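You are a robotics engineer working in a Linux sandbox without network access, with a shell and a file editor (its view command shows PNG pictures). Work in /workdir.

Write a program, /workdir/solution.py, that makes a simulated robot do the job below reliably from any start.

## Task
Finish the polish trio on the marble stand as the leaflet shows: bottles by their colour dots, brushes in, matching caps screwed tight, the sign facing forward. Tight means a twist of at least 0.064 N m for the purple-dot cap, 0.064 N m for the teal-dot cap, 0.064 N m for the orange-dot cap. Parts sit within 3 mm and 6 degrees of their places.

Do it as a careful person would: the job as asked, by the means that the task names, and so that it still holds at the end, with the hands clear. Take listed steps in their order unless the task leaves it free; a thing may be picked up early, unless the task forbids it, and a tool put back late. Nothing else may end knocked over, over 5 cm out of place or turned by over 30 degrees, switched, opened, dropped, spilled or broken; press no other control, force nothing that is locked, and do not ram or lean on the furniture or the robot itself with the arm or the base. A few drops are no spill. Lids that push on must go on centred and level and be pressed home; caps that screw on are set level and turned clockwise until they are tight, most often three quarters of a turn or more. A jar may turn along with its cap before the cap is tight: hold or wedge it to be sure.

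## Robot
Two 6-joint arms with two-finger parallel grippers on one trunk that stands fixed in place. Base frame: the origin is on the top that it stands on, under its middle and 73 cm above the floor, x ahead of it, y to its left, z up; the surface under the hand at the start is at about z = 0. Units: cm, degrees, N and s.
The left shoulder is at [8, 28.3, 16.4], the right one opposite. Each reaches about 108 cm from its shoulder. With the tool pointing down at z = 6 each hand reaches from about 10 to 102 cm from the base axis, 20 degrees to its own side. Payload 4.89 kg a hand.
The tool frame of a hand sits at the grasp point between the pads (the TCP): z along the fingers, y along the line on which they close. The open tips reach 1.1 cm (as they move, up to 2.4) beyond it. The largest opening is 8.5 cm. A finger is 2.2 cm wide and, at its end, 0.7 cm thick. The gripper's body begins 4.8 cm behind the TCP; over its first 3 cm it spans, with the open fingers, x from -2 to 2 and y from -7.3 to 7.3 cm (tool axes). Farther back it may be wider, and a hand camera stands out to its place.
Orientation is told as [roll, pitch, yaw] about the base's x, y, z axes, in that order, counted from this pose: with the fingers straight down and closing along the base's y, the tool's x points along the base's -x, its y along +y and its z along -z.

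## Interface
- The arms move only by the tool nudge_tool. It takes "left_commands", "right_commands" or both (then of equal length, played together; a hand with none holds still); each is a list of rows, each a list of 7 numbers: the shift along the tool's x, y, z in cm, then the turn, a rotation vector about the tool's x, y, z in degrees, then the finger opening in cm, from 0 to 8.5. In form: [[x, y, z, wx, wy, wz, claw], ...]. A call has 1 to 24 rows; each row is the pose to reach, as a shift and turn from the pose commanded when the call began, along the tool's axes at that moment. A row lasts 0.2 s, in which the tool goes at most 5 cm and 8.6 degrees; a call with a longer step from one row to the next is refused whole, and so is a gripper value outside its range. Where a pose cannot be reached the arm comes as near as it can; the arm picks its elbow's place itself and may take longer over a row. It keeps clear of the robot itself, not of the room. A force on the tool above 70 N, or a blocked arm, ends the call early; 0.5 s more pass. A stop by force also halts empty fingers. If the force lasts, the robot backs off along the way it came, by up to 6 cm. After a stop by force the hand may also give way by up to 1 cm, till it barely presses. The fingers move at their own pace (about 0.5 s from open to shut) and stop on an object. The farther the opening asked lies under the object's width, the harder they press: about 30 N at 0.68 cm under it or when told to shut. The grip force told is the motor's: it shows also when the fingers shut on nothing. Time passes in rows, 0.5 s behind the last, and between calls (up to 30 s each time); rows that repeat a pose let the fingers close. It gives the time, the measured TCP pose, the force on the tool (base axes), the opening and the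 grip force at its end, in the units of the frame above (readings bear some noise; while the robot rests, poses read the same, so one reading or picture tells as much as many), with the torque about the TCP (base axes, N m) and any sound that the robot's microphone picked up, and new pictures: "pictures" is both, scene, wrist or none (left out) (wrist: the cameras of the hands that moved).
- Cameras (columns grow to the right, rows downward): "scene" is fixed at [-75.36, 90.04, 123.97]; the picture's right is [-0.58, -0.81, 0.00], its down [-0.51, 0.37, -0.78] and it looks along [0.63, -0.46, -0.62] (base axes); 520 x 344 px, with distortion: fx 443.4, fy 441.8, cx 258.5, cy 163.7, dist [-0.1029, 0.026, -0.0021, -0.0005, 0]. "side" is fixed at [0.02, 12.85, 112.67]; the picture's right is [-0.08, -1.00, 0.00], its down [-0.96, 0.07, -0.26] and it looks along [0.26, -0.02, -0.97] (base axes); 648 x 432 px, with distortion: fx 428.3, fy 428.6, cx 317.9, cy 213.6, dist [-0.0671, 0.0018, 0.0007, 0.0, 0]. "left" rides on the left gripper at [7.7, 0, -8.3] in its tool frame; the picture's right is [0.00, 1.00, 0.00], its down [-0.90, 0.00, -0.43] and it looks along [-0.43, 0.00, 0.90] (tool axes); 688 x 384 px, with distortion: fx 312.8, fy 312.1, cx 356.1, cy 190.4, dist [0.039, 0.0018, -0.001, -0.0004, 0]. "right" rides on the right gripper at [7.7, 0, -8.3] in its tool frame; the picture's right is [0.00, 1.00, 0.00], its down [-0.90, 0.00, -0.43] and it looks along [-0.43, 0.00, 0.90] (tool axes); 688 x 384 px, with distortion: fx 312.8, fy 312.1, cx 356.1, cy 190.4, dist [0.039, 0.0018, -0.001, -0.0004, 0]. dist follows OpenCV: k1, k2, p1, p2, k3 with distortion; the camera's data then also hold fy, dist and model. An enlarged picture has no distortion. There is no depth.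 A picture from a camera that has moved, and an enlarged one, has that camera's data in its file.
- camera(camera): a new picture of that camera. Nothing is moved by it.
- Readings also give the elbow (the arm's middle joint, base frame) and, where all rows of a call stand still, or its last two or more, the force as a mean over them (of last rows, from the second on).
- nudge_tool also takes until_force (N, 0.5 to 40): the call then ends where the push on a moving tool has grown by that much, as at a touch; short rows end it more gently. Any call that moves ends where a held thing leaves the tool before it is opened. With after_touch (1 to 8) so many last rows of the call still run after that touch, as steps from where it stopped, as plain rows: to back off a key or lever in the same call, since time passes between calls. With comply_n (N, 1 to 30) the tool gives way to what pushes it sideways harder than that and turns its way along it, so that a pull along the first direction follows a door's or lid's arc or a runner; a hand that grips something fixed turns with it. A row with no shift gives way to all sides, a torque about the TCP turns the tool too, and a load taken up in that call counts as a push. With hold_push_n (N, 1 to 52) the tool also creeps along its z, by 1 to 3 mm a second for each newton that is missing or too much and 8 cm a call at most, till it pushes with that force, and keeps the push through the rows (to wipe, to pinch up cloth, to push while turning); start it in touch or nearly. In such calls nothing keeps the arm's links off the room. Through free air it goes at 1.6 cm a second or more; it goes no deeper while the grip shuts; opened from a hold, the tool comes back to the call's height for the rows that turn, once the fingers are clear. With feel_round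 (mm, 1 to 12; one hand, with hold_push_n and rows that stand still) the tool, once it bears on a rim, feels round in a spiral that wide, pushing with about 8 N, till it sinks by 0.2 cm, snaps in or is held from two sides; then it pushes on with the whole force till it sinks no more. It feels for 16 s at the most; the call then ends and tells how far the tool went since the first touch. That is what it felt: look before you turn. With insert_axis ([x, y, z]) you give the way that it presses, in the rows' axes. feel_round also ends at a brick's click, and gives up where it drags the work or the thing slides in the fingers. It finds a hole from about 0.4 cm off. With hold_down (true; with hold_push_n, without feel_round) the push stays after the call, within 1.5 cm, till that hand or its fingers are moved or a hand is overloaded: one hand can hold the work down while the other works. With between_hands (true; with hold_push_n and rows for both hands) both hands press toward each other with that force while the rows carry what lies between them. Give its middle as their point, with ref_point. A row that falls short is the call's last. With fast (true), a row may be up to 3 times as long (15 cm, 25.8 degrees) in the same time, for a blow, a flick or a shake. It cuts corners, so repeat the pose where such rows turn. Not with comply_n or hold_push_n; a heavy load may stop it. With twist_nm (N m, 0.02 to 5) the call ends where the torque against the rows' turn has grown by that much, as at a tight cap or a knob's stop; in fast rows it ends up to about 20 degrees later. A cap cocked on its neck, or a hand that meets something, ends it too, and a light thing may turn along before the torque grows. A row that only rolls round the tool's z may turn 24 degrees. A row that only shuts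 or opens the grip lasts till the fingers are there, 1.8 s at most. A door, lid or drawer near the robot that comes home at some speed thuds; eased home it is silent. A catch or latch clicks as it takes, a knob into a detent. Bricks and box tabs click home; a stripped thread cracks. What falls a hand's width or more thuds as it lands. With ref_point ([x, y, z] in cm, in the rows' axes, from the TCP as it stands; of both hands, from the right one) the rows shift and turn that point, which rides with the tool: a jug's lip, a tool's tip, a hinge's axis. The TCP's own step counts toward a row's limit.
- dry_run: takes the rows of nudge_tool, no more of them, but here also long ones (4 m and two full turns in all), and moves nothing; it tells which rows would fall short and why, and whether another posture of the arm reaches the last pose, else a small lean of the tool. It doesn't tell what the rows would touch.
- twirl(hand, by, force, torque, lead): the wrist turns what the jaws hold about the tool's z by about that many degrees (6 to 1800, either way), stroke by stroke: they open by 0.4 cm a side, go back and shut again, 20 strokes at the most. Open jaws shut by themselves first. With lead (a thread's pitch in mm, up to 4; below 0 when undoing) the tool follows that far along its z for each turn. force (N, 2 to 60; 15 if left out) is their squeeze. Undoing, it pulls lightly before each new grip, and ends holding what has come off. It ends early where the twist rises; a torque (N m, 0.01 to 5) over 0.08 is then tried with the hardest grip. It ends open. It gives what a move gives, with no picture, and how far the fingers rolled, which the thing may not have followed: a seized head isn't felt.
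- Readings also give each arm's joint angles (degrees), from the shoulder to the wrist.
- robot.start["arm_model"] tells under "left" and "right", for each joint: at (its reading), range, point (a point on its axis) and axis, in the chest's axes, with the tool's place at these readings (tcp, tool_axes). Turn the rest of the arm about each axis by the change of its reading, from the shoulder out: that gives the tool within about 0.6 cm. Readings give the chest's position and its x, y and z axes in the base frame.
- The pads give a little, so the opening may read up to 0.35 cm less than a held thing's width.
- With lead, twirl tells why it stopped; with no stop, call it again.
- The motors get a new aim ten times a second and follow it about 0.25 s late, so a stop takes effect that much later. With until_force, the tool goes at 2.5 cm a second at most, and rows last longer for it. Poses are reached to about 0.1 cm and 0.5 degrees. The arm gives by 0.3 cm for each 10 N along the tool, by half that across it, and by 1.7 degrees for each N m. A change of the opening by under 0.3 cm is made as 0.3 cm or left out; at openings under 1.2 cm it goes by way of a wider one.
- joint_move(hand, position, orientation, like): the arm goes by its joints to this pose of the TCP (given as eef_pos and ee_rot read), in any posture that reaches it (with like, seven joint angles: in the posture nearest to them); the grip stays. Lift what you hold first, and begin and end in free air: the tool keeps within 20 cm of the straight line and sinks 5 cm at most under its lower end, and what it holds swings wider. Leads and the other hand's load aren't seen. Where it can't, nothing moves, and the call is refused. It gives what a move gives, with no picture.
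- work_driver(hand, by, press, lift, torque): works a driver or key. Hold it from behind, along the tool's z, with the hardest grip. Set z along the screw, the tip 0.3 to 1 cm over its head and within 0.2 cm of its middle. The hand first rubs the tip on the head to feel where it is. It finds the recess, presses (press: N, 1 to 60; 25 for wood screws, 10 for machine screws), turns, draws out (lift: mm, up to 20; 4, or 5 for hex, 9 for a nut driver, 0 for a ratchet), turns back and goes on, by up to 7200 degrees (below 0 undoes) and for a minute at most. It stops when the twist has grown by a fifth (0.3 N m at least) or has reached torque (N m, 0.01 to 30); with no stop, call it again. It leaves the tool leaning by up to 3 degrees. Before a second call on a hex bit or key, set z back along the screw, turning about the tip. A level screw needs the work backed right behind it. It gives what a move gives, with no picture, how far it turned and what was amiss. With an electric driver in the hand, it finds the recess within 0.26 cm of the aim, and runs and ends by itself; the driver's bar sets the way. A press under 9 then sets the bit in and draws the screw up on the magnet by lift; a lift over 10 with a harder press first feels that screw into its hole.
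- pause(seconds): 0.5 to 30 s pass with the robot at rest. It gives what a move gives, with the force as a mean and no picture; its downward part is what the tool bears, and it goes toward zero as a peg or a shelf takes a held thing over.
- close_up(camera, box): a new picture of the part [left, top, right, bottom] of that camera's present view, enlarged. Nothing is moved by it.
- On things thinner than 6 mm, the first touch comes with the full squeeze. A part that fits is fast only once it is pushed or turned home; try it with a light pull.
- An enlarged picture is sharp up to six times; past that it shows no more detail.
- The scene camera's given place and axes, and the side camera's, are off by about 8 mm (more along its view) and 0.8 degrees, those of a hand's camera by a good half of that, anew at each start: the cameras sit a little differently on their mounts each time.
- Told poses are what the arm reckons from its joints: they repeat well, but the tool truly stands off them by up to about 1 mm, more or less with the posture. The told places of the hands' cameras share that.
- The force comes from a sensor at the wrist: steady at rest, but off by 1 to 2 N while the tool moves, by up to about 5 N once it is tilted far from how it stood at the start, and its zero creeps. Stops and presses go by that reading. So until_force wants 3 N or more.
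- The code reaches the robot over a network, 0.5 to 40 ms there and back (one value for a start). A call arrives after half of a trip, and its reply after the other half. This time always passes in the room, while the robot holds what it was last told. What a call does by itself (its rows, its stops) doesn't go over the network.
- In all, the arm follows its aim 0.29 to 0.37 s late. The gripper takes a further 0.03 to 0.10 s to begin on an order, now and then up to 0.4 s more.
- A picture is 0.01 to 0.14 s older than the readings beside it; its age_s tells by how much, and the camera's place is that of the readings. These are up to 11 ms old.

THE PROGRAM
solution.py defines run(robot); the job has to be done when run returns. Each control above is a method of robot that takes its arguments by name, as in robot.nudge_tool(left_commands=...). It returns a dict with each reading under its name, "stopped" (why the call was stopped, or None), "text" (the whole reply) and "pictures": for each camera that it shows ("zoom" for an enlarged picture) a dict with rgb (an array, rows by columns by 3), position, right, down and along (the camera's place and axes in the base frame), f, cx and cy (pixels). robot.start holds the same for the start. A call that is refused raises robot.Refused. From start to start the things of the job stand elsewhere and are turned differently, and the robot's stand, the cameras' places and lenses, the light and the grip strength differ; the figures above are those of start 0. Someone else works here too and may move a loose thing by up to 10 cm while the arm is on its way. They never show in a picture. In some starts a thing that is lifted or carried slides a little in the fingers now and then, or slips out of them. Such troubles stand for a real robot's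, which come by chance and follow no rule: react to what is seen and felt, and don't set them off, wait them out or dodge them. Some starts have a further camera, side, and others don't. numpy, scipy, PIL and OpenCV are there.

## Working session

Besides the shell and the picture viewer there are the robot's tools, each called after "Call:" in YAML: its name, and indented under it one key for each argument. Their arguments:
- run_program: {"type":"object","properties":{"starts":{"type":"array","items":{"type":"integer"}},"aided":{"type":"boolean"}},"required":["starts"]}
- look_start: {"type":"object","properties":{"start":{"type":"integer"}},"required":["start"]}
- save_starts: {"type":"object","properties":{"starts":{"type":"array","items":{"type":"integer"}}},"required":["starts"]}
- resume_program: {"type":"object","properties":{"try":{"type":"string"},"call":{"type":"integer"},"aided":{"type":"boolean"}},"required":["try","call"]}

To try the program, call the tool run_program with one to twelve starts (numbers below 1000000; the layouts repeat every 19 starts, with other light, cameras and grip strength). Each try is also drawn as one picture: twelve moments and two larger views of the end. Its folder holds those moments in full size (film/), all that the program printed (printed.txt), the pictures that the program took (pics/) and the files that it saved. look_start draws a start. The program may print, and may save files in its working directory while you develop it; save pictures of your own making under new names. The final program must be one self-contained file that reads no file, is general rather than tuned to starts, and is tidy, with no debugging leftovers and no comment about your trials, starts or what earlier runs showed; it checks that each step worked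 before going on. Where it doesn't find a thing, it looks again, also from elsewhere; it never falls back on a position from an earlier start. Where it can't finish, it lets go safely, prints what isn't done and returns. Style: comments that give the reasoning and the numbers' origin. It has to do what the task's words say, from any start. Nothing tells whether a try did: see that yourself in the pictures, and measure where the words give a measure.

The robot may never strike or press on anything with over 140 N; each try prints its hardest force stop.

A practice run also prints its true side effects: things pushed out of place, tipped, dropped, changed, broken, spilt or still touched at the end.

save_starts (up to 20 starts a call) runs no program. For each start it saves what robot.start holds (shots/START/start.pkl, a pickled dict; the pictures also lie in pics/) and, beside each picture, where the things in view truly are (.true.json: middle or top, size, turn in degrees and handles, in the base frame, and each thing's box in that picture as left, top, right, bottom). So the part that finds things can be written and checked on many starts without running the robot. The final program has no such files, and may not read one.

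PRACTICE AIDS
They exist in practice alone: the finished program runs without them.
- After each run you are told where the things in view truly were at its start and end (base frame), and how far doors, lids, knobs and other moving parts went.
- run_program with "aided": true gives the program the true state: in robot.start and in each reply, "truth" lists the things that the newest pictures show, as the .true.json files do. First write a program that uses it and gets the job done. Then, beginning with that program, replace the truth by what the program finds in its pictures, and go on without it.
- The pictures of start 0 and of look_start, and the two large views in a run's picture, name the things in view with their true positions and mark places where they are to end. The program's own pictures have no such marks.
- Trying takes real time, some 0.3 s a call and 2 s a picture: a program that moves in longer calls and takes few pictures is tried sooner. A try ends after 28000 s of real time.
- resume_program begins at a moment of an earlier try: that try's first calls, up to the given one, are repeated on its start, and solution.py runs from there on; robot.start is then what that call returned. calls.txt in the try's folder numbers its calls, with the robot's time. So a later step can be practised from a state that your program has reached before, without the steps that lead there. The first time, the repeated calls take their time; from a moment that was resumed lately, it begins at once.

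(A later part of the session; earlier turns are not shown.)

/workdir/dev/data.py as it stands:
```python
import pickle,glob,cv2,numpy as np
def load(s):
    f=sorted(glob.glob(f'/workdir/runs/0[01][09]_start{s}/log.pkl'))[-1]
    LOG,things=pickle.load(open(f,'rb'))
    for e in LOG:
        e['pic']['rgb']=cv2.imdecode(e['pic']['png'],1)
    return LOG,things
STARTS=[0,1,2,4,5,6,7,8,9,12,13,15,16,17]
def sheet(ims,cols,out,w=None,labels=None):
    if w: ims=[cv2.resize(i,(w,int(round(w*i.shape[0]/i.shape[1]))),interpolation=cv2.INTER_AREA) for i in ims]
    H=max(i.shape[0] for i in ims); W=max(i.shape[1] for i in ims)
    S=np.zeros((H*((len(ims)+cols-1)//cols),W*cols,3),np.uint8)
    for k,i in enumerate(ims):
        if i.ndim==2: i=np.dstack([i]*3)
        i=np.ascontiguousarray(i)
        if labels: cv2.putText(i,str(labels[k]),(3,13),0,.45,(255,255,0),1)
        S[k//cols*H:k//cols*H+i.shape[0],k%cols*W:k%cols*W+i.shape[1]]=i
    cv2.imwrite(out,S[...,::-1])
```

```bash
cd /workdir; cat dev/src/75* dev/src/80*
```

```text
# ---------------------------------------------------------------------------------------------
# Planning: one grasp that is free both where the part is and where it is to go.
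# ---------------------------------------------------------------------------------------------
# Where a part may go: for each hand a stack of level frames, and a merit for each frame; the
# attitudes that the part may have in them; and entry, bare and lean as for a Kind.
Goal = namedtuple("Goal", "name frames merits attitudes entry bare lean")
Plan = namedtuple("Plan", "score goal hand grasp width opening sidestep target")
MAX_LEAN = 61  # further over, the gripper's body meets the table
FINGER_MARGIN = 0.12  # parts and fixtures are measured to about 1 mm
APPROACH, RETREAT, RELEASE_GAP, SKIM = 7.0, 6.0, 0.5, 0.3
SIDE_GAPS = np.array([0, 0.35, 0.6, 1.0])  # between a pad and the part on the way in
# Where the middle of the contact surface may lie, across the pad and behind its tip.
PAD_OFFSETS = grid(np.arange(-6, 7) * 0.2, [0], -np.arange(-4, 14) * 0.15)


def backed(tool, cm):
    return tool @ pose(np.multiply.outer(cm, -Z))


def lift_height(part, at, entry):
    """How far to raise a part from a pose: out of any hole, and above all loose things."""
    lowest = placed(at, part.points)[:, 2].min()
    return max(entry + 0.5, LOOSE_HEIGHT - lowest) + TRAVEL_MARGIN + LOAD_SLACK


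def way_out(room, part):
    """The level sidestep, made SKIM cm up, after which a part can be lifted freely. One that
    lies under the rack's bar would hook the rack; one that sits in a hole has to go straight."""
    if part.slotted:
        return np.zeros(3)
    points = placed(part.at, part.points)

    def space(offsets):
        return room.space(points + offsets[..., None, :], [part])

    ways = turn(Z, np.arange(0, 360, 22.5))[:, :, 0]
    sidesteps = np.vstack([np.zeros(3), *np.multiply.outer([0.5, 1, 1.5, 2, 3], ways)])
    sliding = space(sidesteps[:, None] * np.linspace(0.2, 1, 5)[:, None] + SKIM * Z)
    rubs = (sliding < np.minimum(space(np.zeros(3)), FINGER_MARGIN) - 0.05).any((1, 2))
    rising = space(sidesteps[:, None] + np.outer(np.arange(0.5, 9), Z)).min((1, 2))
    length = np.linalg.norm(sidesteps, axis=1)
    return sidesteps[np.argmax(np.minimum(rising, 0.3) - 0.06 * length - 99 * rubs * length)]


def best_grasp(room, part, grip, axes, attitude, bare):
    """For given tool axes, the best place of the pads on the part: score, the tool's pose in the
    part's frame, and the opening to come in with. None if the fingers have no room."""
    middle, tip = grip.contact.mean(0), tip_reach(grip.width)
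    on_pad = (grip.contact - middle) @ axes + PAD_OFFSETS[:, None]
    share = ((np.abs(on_pad[..., 0]) < 1.0) & (on_pad[..., 2] < -0.05)
             & (on_pad[..., 2] > -3.6)).mean(1)
    grasps = pose(middle - (PAD_OFFSETS + tip * Z) @ axes.T, axes)
    fingers = np.concatenate(finger_bulk(grip.width))
    # At the goal the fingers stay above the table, or above the rim of what the part goes into.
    headroom = (carried(attitude @ grasps, fingers) @ [0, 0, 1, -1]).min(1) - bare
    good = (share > 0.25) & (headroom > FINGER_MARGIN)
    if not good.any():
        return None
    share, grasps, headroom = share[good], grasps[good], headroom[good]
    free = np.minimum.accumulate([
        room.ball_gap(carried(part.at @ grasps, np.concatenate(finger_bulk(grip.width + 2 * side))),
                      [part]) for side in SIDE_GAPS])[1:]
    score = (2 * np.minimum(share, 0.55) + 0.3 * share - 0.15 * np.abs(PAD_OFFSETS[good, 0])
             + 1.5 * np.minimum(free, 0.4) + np.minimum(headroom, 0.4)
             + 0.4 * SIDE_GAPS[1:, None] - 99 * (free < FINGER_MARGIN))
    side, best = np.unravel_index(score.argmax(), score.shape)
    if score[side, best] < 0:
        return None
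    return score[side, best], grasps[best], grip.width + 2 * SIDE_GAPS[side + 1]


def complete(rig, part, plan, attitude):
    """Checks a plan's grasp for the whole arm and chooses its target. None if there is none."""
    goal, hand, grasp, width = plan.goal, plan.hand, plan.grasp, plan.width

    def free(tools, opening):
        return rig.clearance(hand, inverse(hand, tools), opening, skip=[part])

    pick, height = part.at @ grasp, lift_height(part, part.at, part.kind.entry)
    lifted = shifted(pick, plan.sidestep + np.outer(np.linspace(SKIM, height, 5), Z))
    least = min(free(backed(pick, np.linspace(0, APPROACH, 6)), plan.opening).min(),
                free(lifted, width).min())
    if least < FINGER_MARGIN:
        return None
    start = inverse(hand, lifted[-1])[0]
    targets, score = goal.frames[hand] @ attitude, goal.merits.copy()
    tools = targets @ grasp
    hovers = shifted(tools, Z * lift_height(part, targets[0], goal.entry))
    for poses, opening in ((tools, width + 2 * RELEASE_GAP), (hovers, width),
                           (backed(tools, RETREAT), width + 2 * RELEASE_GAP)):
        alive = np.flatnonzero(score > -9)
        room = free(poses[alive], opening)
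        score[alive] += np.where(room > FINGER_MARGIN, 0.3 * np.minimum(room, 1.5), -99)
    ends = inverse(hand, hovers)
    # Short ways are best, and a wrist with room to roll both ways.
    score -= np.nan_to_num(np.abs(ends - start).max(1) / 400
                           + np.maximum(np.abs(ends[:, 5]) - 90, 0) / 100)
    for best in np.argsort(-score)[:3]:
        if score[best] > -9 and rig.route(hand, start, ends[best], width, part.load(grasp),
                                          [part]) is not None:
            return plan._replace(score=plan.score + score[best] + min(least, 0.5),
                                 target=targets[best])
    return None


def find_plan(rig, part, goal, hands):
    """The best way to bring a part to a goal, or None. After a setback chance has a say, so that
    the next try differs."""
    if not (goal.merits > -9).any():
        return None
    options, sidestep = [], way_out(rig.room, part)
    for grip in part.kind.grips:
        for axes in grip.axes[lean(part.at[:3, :3] @ grip.axes) < MAX_LEAN]:
            attitude = goal.attitudes[lean(goal.attitudes[:, :3, :3] @ axes).argmin()]
            leans = np.array([lean(at[:3, :3] @ axes) for at in (part.at, attitude)])
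            found = leans[1] < goal.lean and best_grasp(rig.room, part, grip, axes, attitude,
                                                        goal.bare)
            if found:
                # Jaws that close on a slope shove the part along the table.
                slope = abs((part.at[:3, :3] @ axes)[2, 1])
                score = (found[0] - leans.sum() / 120 - slope
                         + 0.1 * part.setbacks * rig.random.normal())
                options.append((Plan(score, goal, None, found[1], grip.width, found[2], sidestep,
                                     None), attitude))
    plans = []
    for option, attitude in sorted(options, key=lambda pair: -pair[0].score):
        # An arm reckons a little wrong, so the one that measured the part fits it best.
        plans += filter(None, [complete(rig, part, option._replace(
            hand=hand, score=option.score + 0.5 * (hand == part.hand)), attitude)
            for hand in hands])
        if len(plans) >= 8 and any(plan.hand == part.hand for plan in plans) or len(plans) >= 16:
            break
    return max(plans, key=lambda plan: plan.score, default=None)


def free_places(room, stand, part):
    """Spots on the table and the boards with room all round, those near the stand first."""
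    spots = grid(np.arange(10, stand[0, 3] + 8, 2.0), np.arange(-30, 31, 2.0), [0])
    ring = rings((0, 2.6, 2))[::5]
    floors = np.array([[room.support(point) for point in spot + ring] for spot in spots])
    spots[:, 2] = floors[:, 0]
    space = room.space(spots + Z, [part, "rack board", "sign board"])
    score = np.minimum(space, 7) - np.linalg.norm(spots - stand[:3, 3], axis=1) / 10
    score[(np.ptp(floors, axis=1) > 0) | (spots[:, 2] > 1) | (space < 3.5)] = -99
    chosen = []
    while len(chosen) < 10 and score.max() > -99:
        chosen.append(spots[score.argmax()])
        score[np.linalg.norm(spots - chosen[-1], axis=1) < 4.5] = -99
    return np.reshape(chosen, (-1, 3))


def resting_goal(rig, stand, part, lying):
    """A free place on which to put a part down for a new grasp, standing or lying."""
    kind, turns = part.kind, turn(Z, np.arange(0, 360, 30))
    frames = pose(free_places(rig.room, stand, part)[:, None], turns).reshape(-1, 4, 4)
    merits = -0.03 * (np.arange(len(frames)) // len(turns))
    attitudes = pose()[None]
    if lying:
        attitudes = (pose(Z * kind.half[0], turn(Y, 90) @ turn(Z, np.arange(0, 360, kind.step)))
                     @ pose(-Z * kind.half[2]))
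        # Its top then points along the frame's x. To stand it up next, a hand has to come in
        # slanting from that side, with its camera underneath.
        tools = frames @ pose([2, 0, 3.5], turn(Y, 33) @ turn(Z, 180) @ TOOL_DOWN)
        room = np.max([np.min([rig.clearance(hand, inverse(hand, backed(tools, cm)), 5, skip=[part])
                               for cm in (0, APPROACH)], 0) for hand in SIDE], 0)
        merits += np.where(room > 0.5, np.minimum(room, 1), -99)
    return Goal("lay down" if lying else "stand up", dict.fromkeys(SIDE, frames), merits,
                attitudes, 0, 0, MAX_LEAN)


# ---------------------------------------------------------------------------------------------
# Looking: where to hold the camera, and what is known of the table.
# ---------------------------------------------------------------------------------------------
AIM = 19.0  # degrees from the fingers: what is looked at shows a little above their tips
CLOSE = 21.0  # cm: about 15 pixels of the camera to a cm, and the fingers stay 10 cm up
# Wide views for the left hand (mirrored for the right): x, y, slant, azimuth, from 46 cm.
SURVEY = [(27, 22, -6, 0), (27, 2, -6, 0), (13, 4, 4, -80), (20, -15, 14, -90)]


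def viewpoints(target, distance, slant, azimuth):
    """Tool poses from which the camera sees the target, slant degrees from straight above."""
    axes = turn(Z, azimuth) @ turn(Y, AIM - np.asarray(slant, float)) @ TOOL_DOWN
    ahead = np.multiply.outer(distance, turn(Y, -AIM) @ Z) + CAMERA_PLACE
    return pose(target - (axes @ ahead[..., None])[..., 0], axes)


class Scout:
    def __init__(self, rig):
        self.rig, self.room = rig, rig.room
        self.eyes = {hand: Eye() for hand in SIDE}
        self.stands = {}  # the stand's pose as each arm reckons it
        self.dots = None  # their colours, from the robot's right to its left
        self.rack = self.holder = None  # the poses of their boards
        self.parts = []

    def note(self, part):
        if part not in self.parts:
            self.parts.append(part)
        self.room.boxes[part] = part.box

    def forget(self, part):
        self.parts = [other for other in self.parts if other is not part]
        self.room.boxes.pop(part, None)

    def known(self, kind):
        return [part for part in self.parts if part.kind is kind]

    def picture(self, hand, target=None, size=None, skip=()):
        """A whole picture, or an enlarged one that is size cm wide at the target."""
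        rig, tool = self.rig, self.rig.tool(hand)
        if target is None:
            view = View(rig.call("camera", camera=hand)["pictures"][hand], self.eyes[hand])
        else:
            lens = rig.robot.start["pictures"][hand]
            frame = np.array(lens["rgb"].shape[1::-1])
            camera = tool @ pose(CAMERA_PLACE, turn(Y, -CAMERA_SLANT) @ turn(Z, 90))
            local = (target - camera[:3, 3]) @ camera[:3, :3]
            half = frame / 2 * np.clip(size * lens["f"] / local[2] / frame[0], 1 / 6, 1)
            middle = np.clip([lens["cx"], lens["cy"]] + lens["f"] * local[:2] / local[2],
                             half, frame - half)
            box = np.r_[middle - half, middle + half].round().astype(int).tolist()
            view = View(rig.call("close_up", camera=hand, box=box)["pictures"]["zoom"],
                        self.eyes[hand])
            view.boxes = self.room.near(target, 9, skip)
        links = np.concatenate([forward(hand, rig.joints(hand))[1][0],
                                arm_bulk(OTHER[hand], rig.joints(OTHER[hand]), OPEN)])
        view.cover_robot(tool, rig.width(hand), links)
        return view

    def close_view(self, hand, part):
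        return self.picture(hand, part.middle, 27 if part.kind is SIGN else 15, [part])

    def vantage(self, hand, target, distances, slants, skip):
        """The tool poses from which a hand's camera has a clear view of the target, their joint
        angles, and the directions from the target to the camera."""
        tools = viewpoints(target, *grid(distances, slants, np.arange(0, 360, 15)).T)
        joints = inverse(hand, tools)
        cameras = placed(tools, CAMERA_PLACE[None])[:, 0]
        sight = np.linspace(target + 2.5 * unit(cameras - target), cameras, 20, axis=1)
        robot = np.concatenate([MAST] + [forward(arm, PARK_JOINTS)[1][0, :5] for arm in SIDE])
        good = ((self.rig.clearance(hand, joints, self.rig.width(hand)) > TRAVEL_MARGIN)
                & (self.room.distance(sight, skip, table=False).min(1) > 0.7)
                & (ball_gap(balls(sight, 1.5), robot) > 0))
        return tools[good], joints[good], unit(cameras - target)[good]

    def look(self, hand, target, size, count, distances=(CLOSE,), slants=(19, 32, 45), skip=(),
             facing=None, earlier=()):
        """Up to count pictures of the target from directions that differ from each other and
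        from those of earlier views; with facing, only from that side."""
        tools, joints, ways = self.vantage(hand, target, distances, slants, skip)
        left = np.ones(len(tools), bool) if facing is None else ways @ facing > 0.4
        views = []
        while len(views) < count and left.any():
            taken = [unit(view.camera[:3, 3] - target) for view in [*earlier, *views]]
            apart = np.degrees(np.arccos(np.minimum(ways @ np.reshape(taken, (-1, 3)).T, 1)))
            score = (apart.min(1, initial=45) - 8 * ways[:, 2]
                     - np.abs(joints - self.rig.joints(hand)).max(1) / 12)
            best = np.where(left, score, -np.inf).argmax()
            left[best] = False
            try:
                self.rig.travel(hand, tools[best])
            except Setback:
                continue
            views.append(self.picture(hand, target, size, skip))
        return views

    def best_hand(self, target, skip=()):
        """The hand with the most vantage points; changing hands takes time."""
        return max(SIDE, key=lambda hand: (1.3 if hand == self.rig.active else 1) * len(
            self.vantage(hand, target, [CLOSE], [19, 32, 45], skip)[0]))

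    def survey(self, jitter=0.0):
        """Wide views of all of the table, from both hands; with jitter (cm), from new places."""
        views = []
        for hand in sorted(SIDE, key=lambda hand: hand != self.rig.active):
            for x, y, slant, azimuth in SURVEY + jitter * self.rig.random.normal(size=(4, 4)):
                target = np.array([x, y * SIDE[hand], 0])
                try:
                    self.rig.travel(hand, viewpoints(target, 46, slant, azimuth * SIDE[hand]))
                except Setback:
                    continue
                views.append(self.picture(hand))
        return views

    def find_stand(self, views):
        """Finds the stand in wide views, then calibrates both cameras on its dots."""
        for eye in self.eyes.values():
            eye.balance([view for view in views if view.eye is eye] or views)
        found = [dots for dots in map(find_dots, views) if dots]
        agreed = [sum(gap(dots[2], other[2])[0] < 2.5 for other in found) for dots in found]
        if max(agreed, default=0) < 2:
            raise Setback("the stand was not seen")
        self.dots, _, rough = found[np.argmax(agreed)]
        self.room.furnish(rough)
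        for hand in sorted(SIDE, key=lambda hand: hand != self.rig.active):
            self.measure_stand(hand, rough)
        self.room.furnish(self.stands[hand])

    def measure_stand(self, hand, rough):
        sightings, middle, before = [], placed(rough, DOTS)[1], self.stands.get(hand)
        for distance in (25, 25, 25, 34, 25, 34, 25, 30, 28, 32):
            for view in self.look(hand, middle, 25, 1, [distance], (0, 19, 32, 45), ["unseen"],
                                  earlier=[view for view, _ in sightings]):
                dots = find_dots(view)
                if dots and dots[0] == self.dots and gap(dots[2], rough)[0] < 4:
                    sightings.append((view, dots[1]))
            if len(sightings) >= 5:
                self.stands[hand], misfit = calibrate(self.eyes[hand], sightings)
                if misfit < 0.06:
                    break
        if hand not in self.stands:
            raise Setback(f"the {hand} camera could not be calibrated")
        for part in self.parts:  # if the stand has been moved, so has all that is on it
            if part.hand == hand and box_distance(np.r_[part.middle[:2], 1],
                                                  before, STAND_HALF) < 0:
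                part.at = self.stands[hand] @ np.linalg.inv(before) @ part.at
                self.note(part)

    def find_fixtures(self, views):
        """The rack and the holder. At first their brushes and sign tell them apart."""
        ends = [board @ pose(axes=turn(Z, end)) for board in find_boards(views) for end in (0, 180)]
        if len(ends) < 4:
            raise Setback("the boards were not seen")
        if self.rack is None:
            self.rack = max(ends, key=lambda end: rack_evidence(views, end))
            self.holder, sign = max(
                ((end, sign) for end in ends if gap(end, self.rack)[0] > 1
                 for sign in sign_homes(end)), key=lambda pair: sign_evidence(views, pair[1]))
            for kind, at in [(SIGN, sign), *((BRUSH, at) for at in brush_homes(self.rack))]:
                self.note(Part(kind, None, at))
        else:
            self.rack, self.holder = (min(ends, key=lambda end: np.dot(gap(end, old), [1, 0.1]))
                                      for old in (self.rack, self.holder))
        self.room.boxes.pop("unseen", None)
        self.room.boxes.update({
            "rack board": (self.rack @ pose(Z * BOARD_HALF[2]), BOARD_HALF),
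            "sign board": (self.holder @ pose(Z * BOARD_HALF[2]), BOARD_HALF),
            "rack": (self.rack @ pose([RACK_X, 0, RACK_HALF[2]]), RACK_HALF),
            "holder": (self.holder @ pose([HOLDER_X, 0, HOLDER_HALF[2]]), HOLDER_HALF)})

    def inspect(self, part, hand=None):
        """Measures a part from close by. If it is not there, it is forgotten."""
        self.note(part)
        skip = [part]
        target = placed(part.at, part.kind.pieces[0].points).mean(0)
        hand = hand or self.best_hand(target, skip)
        if part.kind is SIGN:
            how = dict(size=27, distances=[28], slants=(32, 45), facing=-part.at[:3, 0])
        else:
            how = dict(size=15)
        views, margin, trial = [], -1, part
        for count in (3, 1, 1):  # more views unless it is clearly there or clearly not
            views += self.look(hand, target, count=count, skip=skip, earlier=views, **how)
            if len(views) < 2:
                continue
            trial = copy.copy(part)
            margin = trial.fit(views, self.room.support(target)) - part.kind.least_match
            if margin < -0.15 or margin > 0.15 and (trial.colour or part.kind is not CAP):
                break
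        self.forget(part)
        if margin < 0 or any(np.linalg.norm(other.middle - trial.middle) < 0.7
                             for other in self.known(part.kind)):
            return False
        part.at, part.colour, part.hand = trial.at, trial.colour, hand
        self.note(part)
        return True

    def search(self, kind, views, homes=()):
        """Looks closely at the given poses and then at the likeliest ones in wide views, till all
        of a kind are known."""
        for colour in COLOURS if kind is BOTTLE else [None]:
            def missing():
                have = [part for part in self.known(kind) if colour in (None, part.colour)]
                return len(have) < (1 if colour else kind.count)

            if missing():
                likely = [at for at in likely_poses(views, kind, colour, self.stands["left"])
                          if self.room.distance(placed(at, kind.half[None] * Z), table=False) > -0.3]
                for at in [*homes, *likely[:4 if colour else 6]]:
                    part = Part(kind, colour, at)
                    if missing() and not any(box_distance(part.middle, *other.box) < 0.4
                                             for other in self.known(kind)):
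                        self.inspect(part)

    def map_clutter(self, views):
        """Whatever has a colour or is black, and is none of the known things, is in the way."""
        masks = [view.open.copy() for view in views]
        for view, mask in zip(views, masks):
            for at, half in self.room.boxes.values():
                if half.max() < 20:
                    view.cover(mask, corners(at, half, 0.25))
        points = MAP + 1.7 * Z
        taken = np.maximum(vote(views, "gaudy", points, masks), vote(views, "dark", points, masks))
        taken = ndimage.binary_closing(ndimage.binary_opening(taken > 0.5), iterations=3)
        self.room.clutter = (ndimage.distance_transform_edt(~taken) - 0.5) * CELL
```

```bash
cd /workdir; cat dev/src/85* dev/src/90*; cat dev/lib.py dev/sub.py
```

```text
# ---------------------------------------------------------------------------------------------
# Handling: taking a part, putting it down, screwing a cap on.
# ---------------------------------------------------------------------------------------------
TOUCH = 5.0  # N: the force reading wanders by 1 to 2 N while the tool moves
# Rows in cm. A stop comes 0.35 s late and the arm gives 0.03 cm per N, so creeping ends a touch
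# at about 11 N and the guarded pace at about 23 N.
CREEP, GUARDED = 0.1, 0.3
SQUEEZE = 0.7  # cm under the width: the full 30 N
LONGEST_SLIDE = 2.2  # cm: the pads overlap a part by about this much
TWIST = 0.12  # N m: about twice what is asked
PITCH = 2.0  # mm, of the caps' thread


class Handler:
    def __init__(self, scout):
        self.scout, self.rig = scout, scout.rig

    def holds(self, hand, width):
        """Whether the fingers rest on something of that width; the pads give by up to 0.35 cm."""
        return -min(0.35, width / 2) < self.rig.width(hand) - width < 0.2

    def check_hold(self, plan):
        if not self.holds(plan.hand, plan.width):
            raise Setback("it has slipped in the fingers or out of them")

    def let_go(self, hand, width):
        self.rig.fingers(hand, width + 2 * RELEASE_GAP)
        self.rig.load[hand] = EMPTY
        self.rig.line(hand, backed(self.rig.tool(hand), RETREAT), 1.0)

    def clasp(self, hand, tool, width, opening):
        """From APPROACH cm behind a tool pose: goes in and shuts the fingers on something of
        that width. Otherwise it comes out again."""
        rig = self.rig
        try:
            if rig.line(hand, tool, GUARDED, until_force=TOUCH):
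                raise Setback("the fingers met something")
            rig.settle(hand, tool)
            rig.fingers(hand, width - SQUEEZE)
            if not self.holds(hand, width):
                raise Setback(f"the fingers shut to {rig.width(hand)} cm, not {width} cm")
        except Setback:
            rig.fingers(hand, max(opening, rig.width(hand)))
            rig.line(hand, backed(tool, APPROACH), 1.0)
            raise

    def pick(self, part, plan):
        rig, hand, tool = self.rig, plan.hand, part.at @ plan.grasp
        rig.take_turn(hand)
        rig.fingers(hand, plan.opening)
        rig.travel(hand, backed(tool, APPROACH))
        if not part.stays(self.scout.close_view(hand, part)):
            raise Setback("it is no longer where it was")
        self.clasp(hand, tool, plan.width, plan.opening)
        self.scout.forget(part)
        rig.load[hand] = part.load(plan.grasp)
        if part.kind is CAP and part.at[2, 3] > CAP_TIGHT_Z - 1:
            self.unscrew(part, plan)
        start = rig.tool(hand)
        way = [SKIM * Z, SKIM * Z + plan.sidestep] if plan.sidestep.any() else []
        for shift in way + [plan.sidestep + Z * lift_height(part, part.at, part.kind.entry)]:
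            stopped = rig.line(hand, shifted(start, shift), 0.5, until_force=4 * TOUCH)
            self.check_hold(plan)
            if stopped:
                raise Setback(f"lifting ended early: {stopped}")

    def lower(self, part, plan):
        """Carries the part over its target and down till it rests. Returns how far above the
        planned height the hand then is."""
        rig, hand, tool = self.rig, plan.hand, plan.target @ plan.grasp
        rig.travel(hand, shifted(tool, Z * lift_height(part, plan.target, plan.goal.entry)))
        self.check_hold(plan)
        above = shifted(tool, Z * (plan.goal.entry + 0.8))
        if not rig.line(hand, above, GUARDED, until_force=TOUCH):
            rig.settle(hand, above)
            rig.line(hand, shifted(tool, -0.5 * Z), CREEP, until_force=TOUCH)
        self.check_hold(plan)
        if plan.goal.entry and rig.tool(hand)[2, 3] - tool[2, 3] > 0.25:
            # The fits leave about 1 mm of play, so a part may catch on a rim.
            rig.play(hand, np.stack([rig.tool(hand)] * 3), hold_push_n=9, feel_round=3,
                     insert_axis=(-Z @ tool[:3, :3]).tolist())
        return rig.tool(hand)[2, 3] - tool[2, 3]

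    def screw(self, cap, plan):
        """Turns a cap that has been set on till the twist rises; that takes about 540 degrees."""
        rig, hand, tool = self.rig, plan.hand, plan.target @ plan.grasp
        high = rig.tool(hand)[2, 3] - tool[2, 3]
        if high > 0.4:  # it has slid in the fingers: take it deeper again
            rig.fingers(hand, plan.width + 2 * RELEASE_GAP)
            rig.line(hand, shifted(rig.tool(hand), -high * Z), GUARDED, until_force=TOUCH)
        for _ in range(2):
            stopped = rig.act("twirl", hand=hand, by=720, force=20, torque=TWIST, lead=PITCH)
            if stopped:
                cap.tight = "torque asked" in stopped
                return

    def unscrew(self, cap, plan):
        """Frees a cap that went on badly, so that its bottle does not come up with it."""
        cap.tight = False
        self.rig.act("twirl", hand=plan.hand, by=-720, force=30, torque=2 * TWIST, lead=-PITCH)
        self.rig.fingers(plan.hand, plan.width - SQUEEZE)

    def put(self, part, plan):
        # The hand ends high if the part has slid in the fingers, but also if it stands on a rim.
        # So it is only let go where it has to be inside its hole.
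        high = self.lower(part, plan)
        if high > min(LONGEST_SLIDE, plan.goal.entry - 0.4 if plan.goal.entry else np.inf):
            raise Setback(f"it came to rest {high:.1f} cm too high")
        part.at = plan.target
        if part.kind is CAP and plan.goal.name == "seat":
            self.screw(part, plan)
        self.let_go(plan.hand, plan.width)

    def put_back(self, part, plan):
        """After a setback: sets the part down where it came from, if it is still held."""
        rig, hand = self.rig, plan.hand
        try:
            self.check_hold(plan)
            rig.line(hand, shifted(rig.tool(hand), Z * max(0, 18 - rig.tool(hand)[2, 3])), 0.5,
                     until_force=4 * TOUCH)
            self.lower(part, plan._replace(
                target=shifted(part.at, plan.sidestep),
                goal=plan.goal._replace(entry=part.kind.entry if part.slotted else 0)))
        except Setback:
            if rig.width(hand) > rig.asked[hand] + 0.15:  # nothing is let go in mid-air
                rig.line(hand, shifted(rig.tool(hand), -rig.tool(hand)[2, 3] * Z), GUARDED,
                         until_force=TOUCH)
        self.let_go(hand, max(plan.width, rig.width(hand)))

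    def move(self, part, plan):
        """Afterwards the part's pose tells where to look for it, whatever has happened."""
        try:
            self.pick(part, plan)
            self.put(part, plan)
        except Setback:
            if len(self.rig.load[plan.hand]):
                self.put_back(part, plan)
            raise
        finally:
            self.scout.note(part)

    def square(self, bottle, degrees):
        """Turns a capped bottle in its pocket. It is held by its body, front and back, as turning
        it back by the cap could loosen that."""
        rig, hand, width = self.rig, bottle.hand, BOTTLE.grips[0].width
        tools = bottle.at @ pose(Z * (2.4 + tip_reach(width)), across(90, [0]))
        tools = tools[np.abs(tools[:, 0, 1]) > 0.7]
        tool = tools[rig.clearance(hand, inverse(hand, backed(tools, APPROACH)), OPEN).argmax()]
        rig.take_turn(hand)
        rig.fingers(hand, width + 1.6)
        rig.travel(hand, backed(tool, APPROACH))
        self.clasp(hand, tool, width, width + 1.6)
        rig.line(hand, pose(tool[:3, 3], turn(Z, degrees) @ tool[:3, :3]))
        self.let_go(hand, width)


# ---------------------------------------------------------------------------------------------
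# The job. Pockets are numbered -1, 0, 1 from the robot's right to its left.
# ---------------------------------------------------------------------------------------------
# A part needs three moves at the most: turned, stood up, put in. After four tries without
# progress what is known of the table is in doubt; after sixteen the job is given up.
DOUBT, PATIENCE = 4, 16


class Lost(Setback):
    """Something is not where it was believed to be, so the whole table has to be seen again."""


class Job:
    def __init__(self, robot):
        self.room = Room()
        self.rig = Rig(robot, self.room)
        self.scout = Scout(self.rig)
        self.handler = Handler(self.scout)
        self.straight = set()  # pockets whose bottles have been found straight since capping

    def seat(self, kind, pocket, hand="left"):
        return self.scout.stands[hand] @ pose(kind.seat + Y * DOT_PITCH * pocket)

    def belongs(self, part, pocket):
        return part.colour in (None, self.scout.dots[pocket + 1])

    def sits(self, part, pocket):
        """Whether a part was last seen in its final place. Pocket, neck and thread allow under
        1 mm of play, and a part that is not home is off by several. The sign can lean in its
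        slot, though, so it is held to two thirds of the task's 3 mm."""
        if not (part.hand and self.belongs(part, pocket) and part.tight == (part.kind is CAP)):
            return False
        seat = self.seat(part.kind, pocket, part.hand)
        off = (part.middle - placed(seat, Z[None] * part.kind.half)[0]) @ seat[:3, :3]
        if part.kind is SIGN:
            return abs(off[0]) < 0.2 and np.linalg.norm(off) < 0.4 and gap(part.at, seat)[1] < 6
        if part.kind is CAP:
            off[2] += CAP.seat[2] - CAP_TIGHT_Z
        return np.hypot(*off[:2]) < 0.45 and -0.6 < off[2] < 0.3 and tilt(part.at) < 6

    def seated(self, kind, pocket):
        return next((part for part in self.scout.known(kind) if self.sits(part, pocket)), None)

    def empty(self, kind):
        return [pocket for pocket in (0, -1, 1)[:kind.count] if not self.seated(kind, pocket)]

    def play(self, pocket):
        """How far (cm, level) and by how many degrees a bottle stands off its pocket's middle."""
        bottle = self.seated(BOTTLE, pocket)
        seat = self.seat(BOTTLE, pocket, bottle.hand)
        return ((bottle.at - seat)[:3, 3] * [1, 1, 0],
                (heading(bottle.at[:3, 0]) - heading(seat[:3, 0]) + 45) % 90 - 45)

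    def explore(self):
        """Finds everything. What is known already is checked, but for a brush under a cap."""
        scout, doubted = self.scout, list(self.scout.parts)
        for attempt in range(3):
            views = scout.survey(jitter=3.0 if attempt or doubted else 0)
            try:
                scout.find_stand(views)
                scout.find_fixtures(views)
                break
            except Setback as why:
                print("Looking again:", why)
        if scout.rack is None:
            raise Setback("the stand or the boards were not found")
        self.room.clutter = NO_CLUTTER
        for part in doubted:
            if not (part.kind is BRUSH and any(box_distance(part.middle + 2.5 * Z, *cap.box) < 0
                                               for cap in scout.known(CAP))):
                scout.inspect(part)
        for kind, homes in ((SIGN, sign_homes(scout.holder)), (BOTTLE, []), (CAP, []),
                            (BRUSH, brush_homes(scout.rack))):
            seats = [self.seat(kind, pocket) for pocket in self.empty(kind)
                     if doubted and kind is not BOTTLE and not self.empty(BOTTLE)]
            scout.search(kind, views, homes + seats)
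        scout.map_clutter(views)

    def goal(self, part, pocket, rank):
        """From the best down: its seat; a free place to stand on; one to lie on."""
        kind = part.kind
        if rank == 0:
            off = self.play(pocket)[0] if kind in (BRUSH, CAP) else 0
            turns = pose(axes=turn(Z, np.arange(0, 360, kind.step)))
            frames = {hand: shifted(self.seat(kind, pocket, hand), off) @ turns for hand in SIDE}
            return Goal("seat", frames, np.zeros(len(turns)), pose()[None], kind.entry, kind.bare,
                        kind.seat_lean)
        if kind in (BOTTLE, CAP) or kind is BRUSH and rank == 2 and not part.slotted:
            return resting_goal(self.rig, self.scout.stands["left"], part, lying=rank == 2)
        return None

    def choose(self, kind):
        """The next move for a kind of part: a part, its pocket and a plan. Whatever can go
        straight to its seat goes first, which also makes room for the others."""
        loose = [part for part in self.scout.known(kind)
                 if not any(self.sits(part, pocket) for pocket in (-1, 0, 1))]
        loose.sort(key=lambda part: part.setbacks)
        for rank, part in itertools.product(range(3), loose):
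            for pocket in [pocket for pocket in self.empty(kind) if self.belongs(part, pocket)]:
                seat = self.seat(kind, pocket)[:3, 3] + Z * kind.half[2]
                blocked = any(box_distance(seat, *other.box) < 1.5
                              for other in loose if other is not part)
                if rank == 0 and (blocked or kind is CAP and part.colour is None):
                    continue
                goal = self.goal(part, pocket, rank)
                plan = goal and find_plan(self.rig, part, goal, SIDE)
                if plan:
                    return part, pocket, plan
                if rank > 0:  # the same for every pocket
                    break
        raise Lost(f"no {kind.name} is in reach")

    def advance(self, kind):
        """Makes one move, with a close look before it by the same arm and another after it."""
        part, pocket, plan = self.choose(kind)
        hand = plan.hand
        if part.hand != hand:
            if not self.scout.inspect(part, hand):
                raise Lost(f"the {part} is no longer where it was")
            plan = self.belongs(part, pocket) and find_plan(self.rig, part, plan.goal, [hand])
            if not plan or self.sits(part, pocket):
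                return
        self.straight.discard(pocket if kind is not SIGN else None)
        trouble = None
        try:
            self.handler.move(part, plan)
        except Setback as why:
            trouble = why
        if not self.scout.inspect(part, hand):
            raise Lost(f"the {part} is gone: {trouble or 'it is not where it was put'}")
        if plan.goal.name == "seat" and not self.sits(part, pocket):
            trouble = trouble or "it does not sit in its place"
        if trouble:
            part.setbacks += 1
            raise Setback(f"the {part}: {trouble}")

    def straighten(self, pocket):
        """Screwing turns a bottle by 5 to 8 degrees in its pocket, and the task allows 6. Its
        angle is measured to about 1.5 degrees."""
        bottle = self.seated(BOTTLE, pocket)
        if not (self.scout.inspect(bottle, self.rig.active) and self.sits(bottle, pocket)):
            raise Lost(f"the {bottle} is not in its pocket")
        degrees = self.play(pocket)[1]
        if abs(degrees) < 2.5:
            self.straight.add(pocket)
        else:
            self.handler.square(bottle, -degrees)

    def open_steps(self):
        """What is left to do, in the leaflet's order: (in words, how to get on with it)."""
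        names = {pocket: f"the {self.scout.dots[pocket + 1]} bottle" for pocket in (0, -1, 1)}
        steps = [(f"the {kind.name} for {names[pocket]}" if kind is not BOTTLE else names[pocket],
                  partial(self.advance, kind))
                 for kind in (BOTTLE, BRUSH, CAP) for pocket in self.empty(kind)]
        # The sign would be in the way of the fingers, so the bottles are straightened before it.
        steps += [(f"straightening {name}", partial(self.straighten, pocket))
                  for pocket, name in names.items() if pocket not in self.straight]
        return steps + [("the sign", partial(self.advance, SIGN))] * len(self.empty(SIGN))

    def work(self):
        """Returns what is left undone, in words."""
        self.rig.rise()
        self.explore()
        fewest, tries = len(self.open_steps()), 0
        while self.open_steps() and tries < PATIENCE:
            lost = False
            try:
                self.open_steps()[0][1]()
            except Setback as why:
                print("Trying again:", why)
                lost = isinstance(why, Lost)
            tries += 1
            if len(self.open_steps()) < fewest:
                fewest, tries = len(self.open_steps()), 0
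            elif lost or tries % DOUBT == 0:
                self.explore()
                tries += 1
        return [words for words, _ in self.open_steps()]


def run(robot):
    job = Job(robot)
    try:
        undone = job.work()
    except Setback as why:
        undone = [f"the whole job, as {why}"]
    try:
        job.rig.park()
    except Setback as why:
        undone.append(f"parking the arm: {why}")
    print("Not done: " + "; ".join(undone) if undone else "The polish trio is finished.")
import glob,sys,time
sys.path.insert(0,'/workdir/dev')
from data import *
for _f in sorted(glob.glob('/workdir/dev/src/*.py')): exec(compile(open(_f).read(),_f,'exec'))
np.set_printoptions(precision=2,suppress=True,linewidth=170)
def prep(s,verbose=False):
    L,T=load(s); eyes={h:Eye() for h in SIDE}; stands={}
    for e in L: e['v']=View(e['pic'],eyes[e['h']])
    for h in SIDE:
        eyes[h].balance([e['v'] for e in L if e['h']==h and e['tag']=='survey'])
        F=[(e['v'],find_dots(e['v'])) for e in L if e['h']==h and e['tag']=='cal']
        S=[(v,f[1]) for v,f in F if f]
        sv=[find_dots(e['v']) for e in L if e['h']==h and e['tag']=='survey']
        stands[h],m=calibrate(eyes[h],S)
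        st=[t for t in T if 'marble' in t['name']][0]
        if verbose: print(s,h[0],''.join('x' if f else '.' for f in sv),len(S),len(F),'white',eyes[h].white,'misfit %.3f'%m,stands[h][:3,3]-(st['centre'][:2]+[0]),'%.2f'%heading(stands[h][:3,0]),eyes[h].error[:3,3],Rotation.from_matrix(eyes[h].error[:3,:3]).as_rotvec(degrees=True))
    return L,T,eyes,stands
def mask_all(L):
    for e in L:
        st=e['state']; h=e['h']
        J={k:np.delete(st[k+'_joint angles'],2) for k in SIDE}
        tool=pose(st[h+'_eef_pos'],Rotation.from_euler('xyz',st[h+'_ee_rot'],degrees=True).as_matrix()@TOOL_DOWN)
        links=np.concatenate([forward(h,J[h])[1][0],arm_bulk(OTHER[h],J[OTHER[h]],OPEN)])
        e['tool']=tool; e['v'].cover_robot(tool,st[h+'_width'],links)
def draw(v,pieces,at,col=(0,255,0),im=None):
    im=v.rgb.copy() if im is None else im
    for p in pieces:
        f=outline(v,at,p,.12)
        if f:
            for q in f[1]: cv2.circle(im,(int(round(q[0])),int(round(q[1]))),1,col,-1)
    return im
def groups(L,kind):
    G={}
    for e in L:
        if e['tag'][0]==kind: G.setdefault(str(e['tag'][1]),(e['tag'][1],[]))[1].append(e['v'])
    return list(G.values())
def unpack(d):
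    v=View.__new__(View); v.eye=Eye(); v.eye.error=d['error']; v.eye.white=d['white']
    v.rgb=cv2.imdecode(d['png'],1); v.open=cv2.imdecode(d['open'],0); v.layers={}
    v.told,v.focal,v.centre,v.boxes=d['told'],d['focal'],d['centre'],d['boxes']; return v
def log(run):
    return pickle.load(open(glob.glob(f'/workdir/runs/{run}*/log.pkl')[0] if '_start' not in run else f'/workdir/runs/{run}/log.pkl','rb'))
KINDS={k.name:k for k in (BOTTLE,BRUSH,CAP,SIGN)}
def sub(f,a,b):
    p='/workdir/dev/src/'+f; s=open(p).read(); assert s.count(a)==1,(f,a,s.count(a)); open(p,'w').write(s.replace(a,b))
def cut(f,a,z,b):
    """replace from a up to (not including) z"""
    p='/workdir/dev/src/'+f; s=open(p).read(); assert s.count(a)==1,(f,a,s.count(a)); i=s.index(a); j=len(s) if z is None else s.index(z,i+1); open(p,'w').write(s[:i]+b+s[j:])
```

```bash
cd /workdir
grep -n "MOVE\|Trying\|Looking\|inhand grip" runs/017_start36/printed.txt | cut -c1-220 | sed -n 30,75p; ls runs/017_start36; head -5 runs/017_start36/calls.txt | cut -c1-300
```

```text
162:Trying again: the cap: the fingers shut to 1.24 cm, not 1.96 cm
164:[541 1124s] MOVE cap -> lay down left score=5.43 lean 17/8 open 4.0 grasp [-2.15 -0.57  2.36] target [14.   -8.17  0.98]
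169:Trying again: the cap: the fingers shut to 1.24 cm, not 1.96 cm
188:[669 1318s] MOVE cap -> lay down left score=5.72 lean 14/15 open 4.0 grasp [-2.06  0.    1.3 ] target [14.92 -2.42  0.98]
193:Trying again: the cap: the fingers shut to 1.24 cm, not 1.96 cm
195:[689 1349s] MOVE cap -> lay down left score=6.55 lean 15/15 open 4.0 grasp [-2.06  0.    1.3 ] target [14.92 -2.42  0.98]
200:Trying again: the cap: the fingers shut to 1.24 cm, not 1.96 cm
205:[721 1411s] MOVE cap -> lay down right score=4.75 lean 45/0 open 5.7 grasp [-1.67 -1.39  1.83] target [ 15.83 -16.     0.98]
210:Trying again: the cap: the fingers shut to 2.96 cm, not 3.66 cm
230:[861 1645s] MOVE cap -> lay down left score=6.96 lean 30/0 open 5.7 grasp [-1.97 -0.91  1.83] target [ 15.83 -16.     0.98]
235:Trying again: the cap: the fingers shut to 2.92 cm, not 3.66 cm
237:[881 1678s] MOVE cap -> lay down left score=6.69 lean 15/15 open 4.0 grasp [-2.06  0.    1.3 ] target [14.92 -2.42  0.98]
242:Trying again: the cap: the fingers shut to 1.24 cm, not 1.96 cm
244:[901 1712s] MOVE cap -> lay down left score=6.52 lean 15/15 open 4.0 grasp [-2.06  0.    1.3 ] target [14.92 -2.42  0.98]
249:Trying again: the cap: the fingers shut to 1.24 cm, not 1.96 cm
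268:[1028 1907s] MOVE cap -> lay down left score=6.68 lean 22/23 open 4.0 grasp [-1.97  0.    1.03] target [14.92 -2.42  0.98]
273:Trying again: the cap: the fingers shut to 1.24 cm, not 1.96 cm
278:[1060 1974s] MOVE cap -> lay down right score=5.68 lean 31/8 open 4.0 grasp [-1.95 -1.12  2.56] target [ 14.   -17.83   0.98]
283:Trying again: the cap: the fingers shut to 1.24 cm, not 1.96 cm
288:[1094 2050s] MOVE cap -> lay down left score=6.26 lean 30/0 open 4.0 grasp [-1.98 -1.14  2.65] target [14.   -8.17  0.98]
293:Trying again: the cap: the fingers shut to 1.24 cm, not 1.96 cm
calls.txt
film
film.png
log.pkl
pics
printed.txt
solution.py
1 1.3 s nudge_tool
2 2.2 s nudge_tool
3 5.9 s nudge_tool
4 9.8 s nudge_tool
5 13.5 s nudge_tool
```

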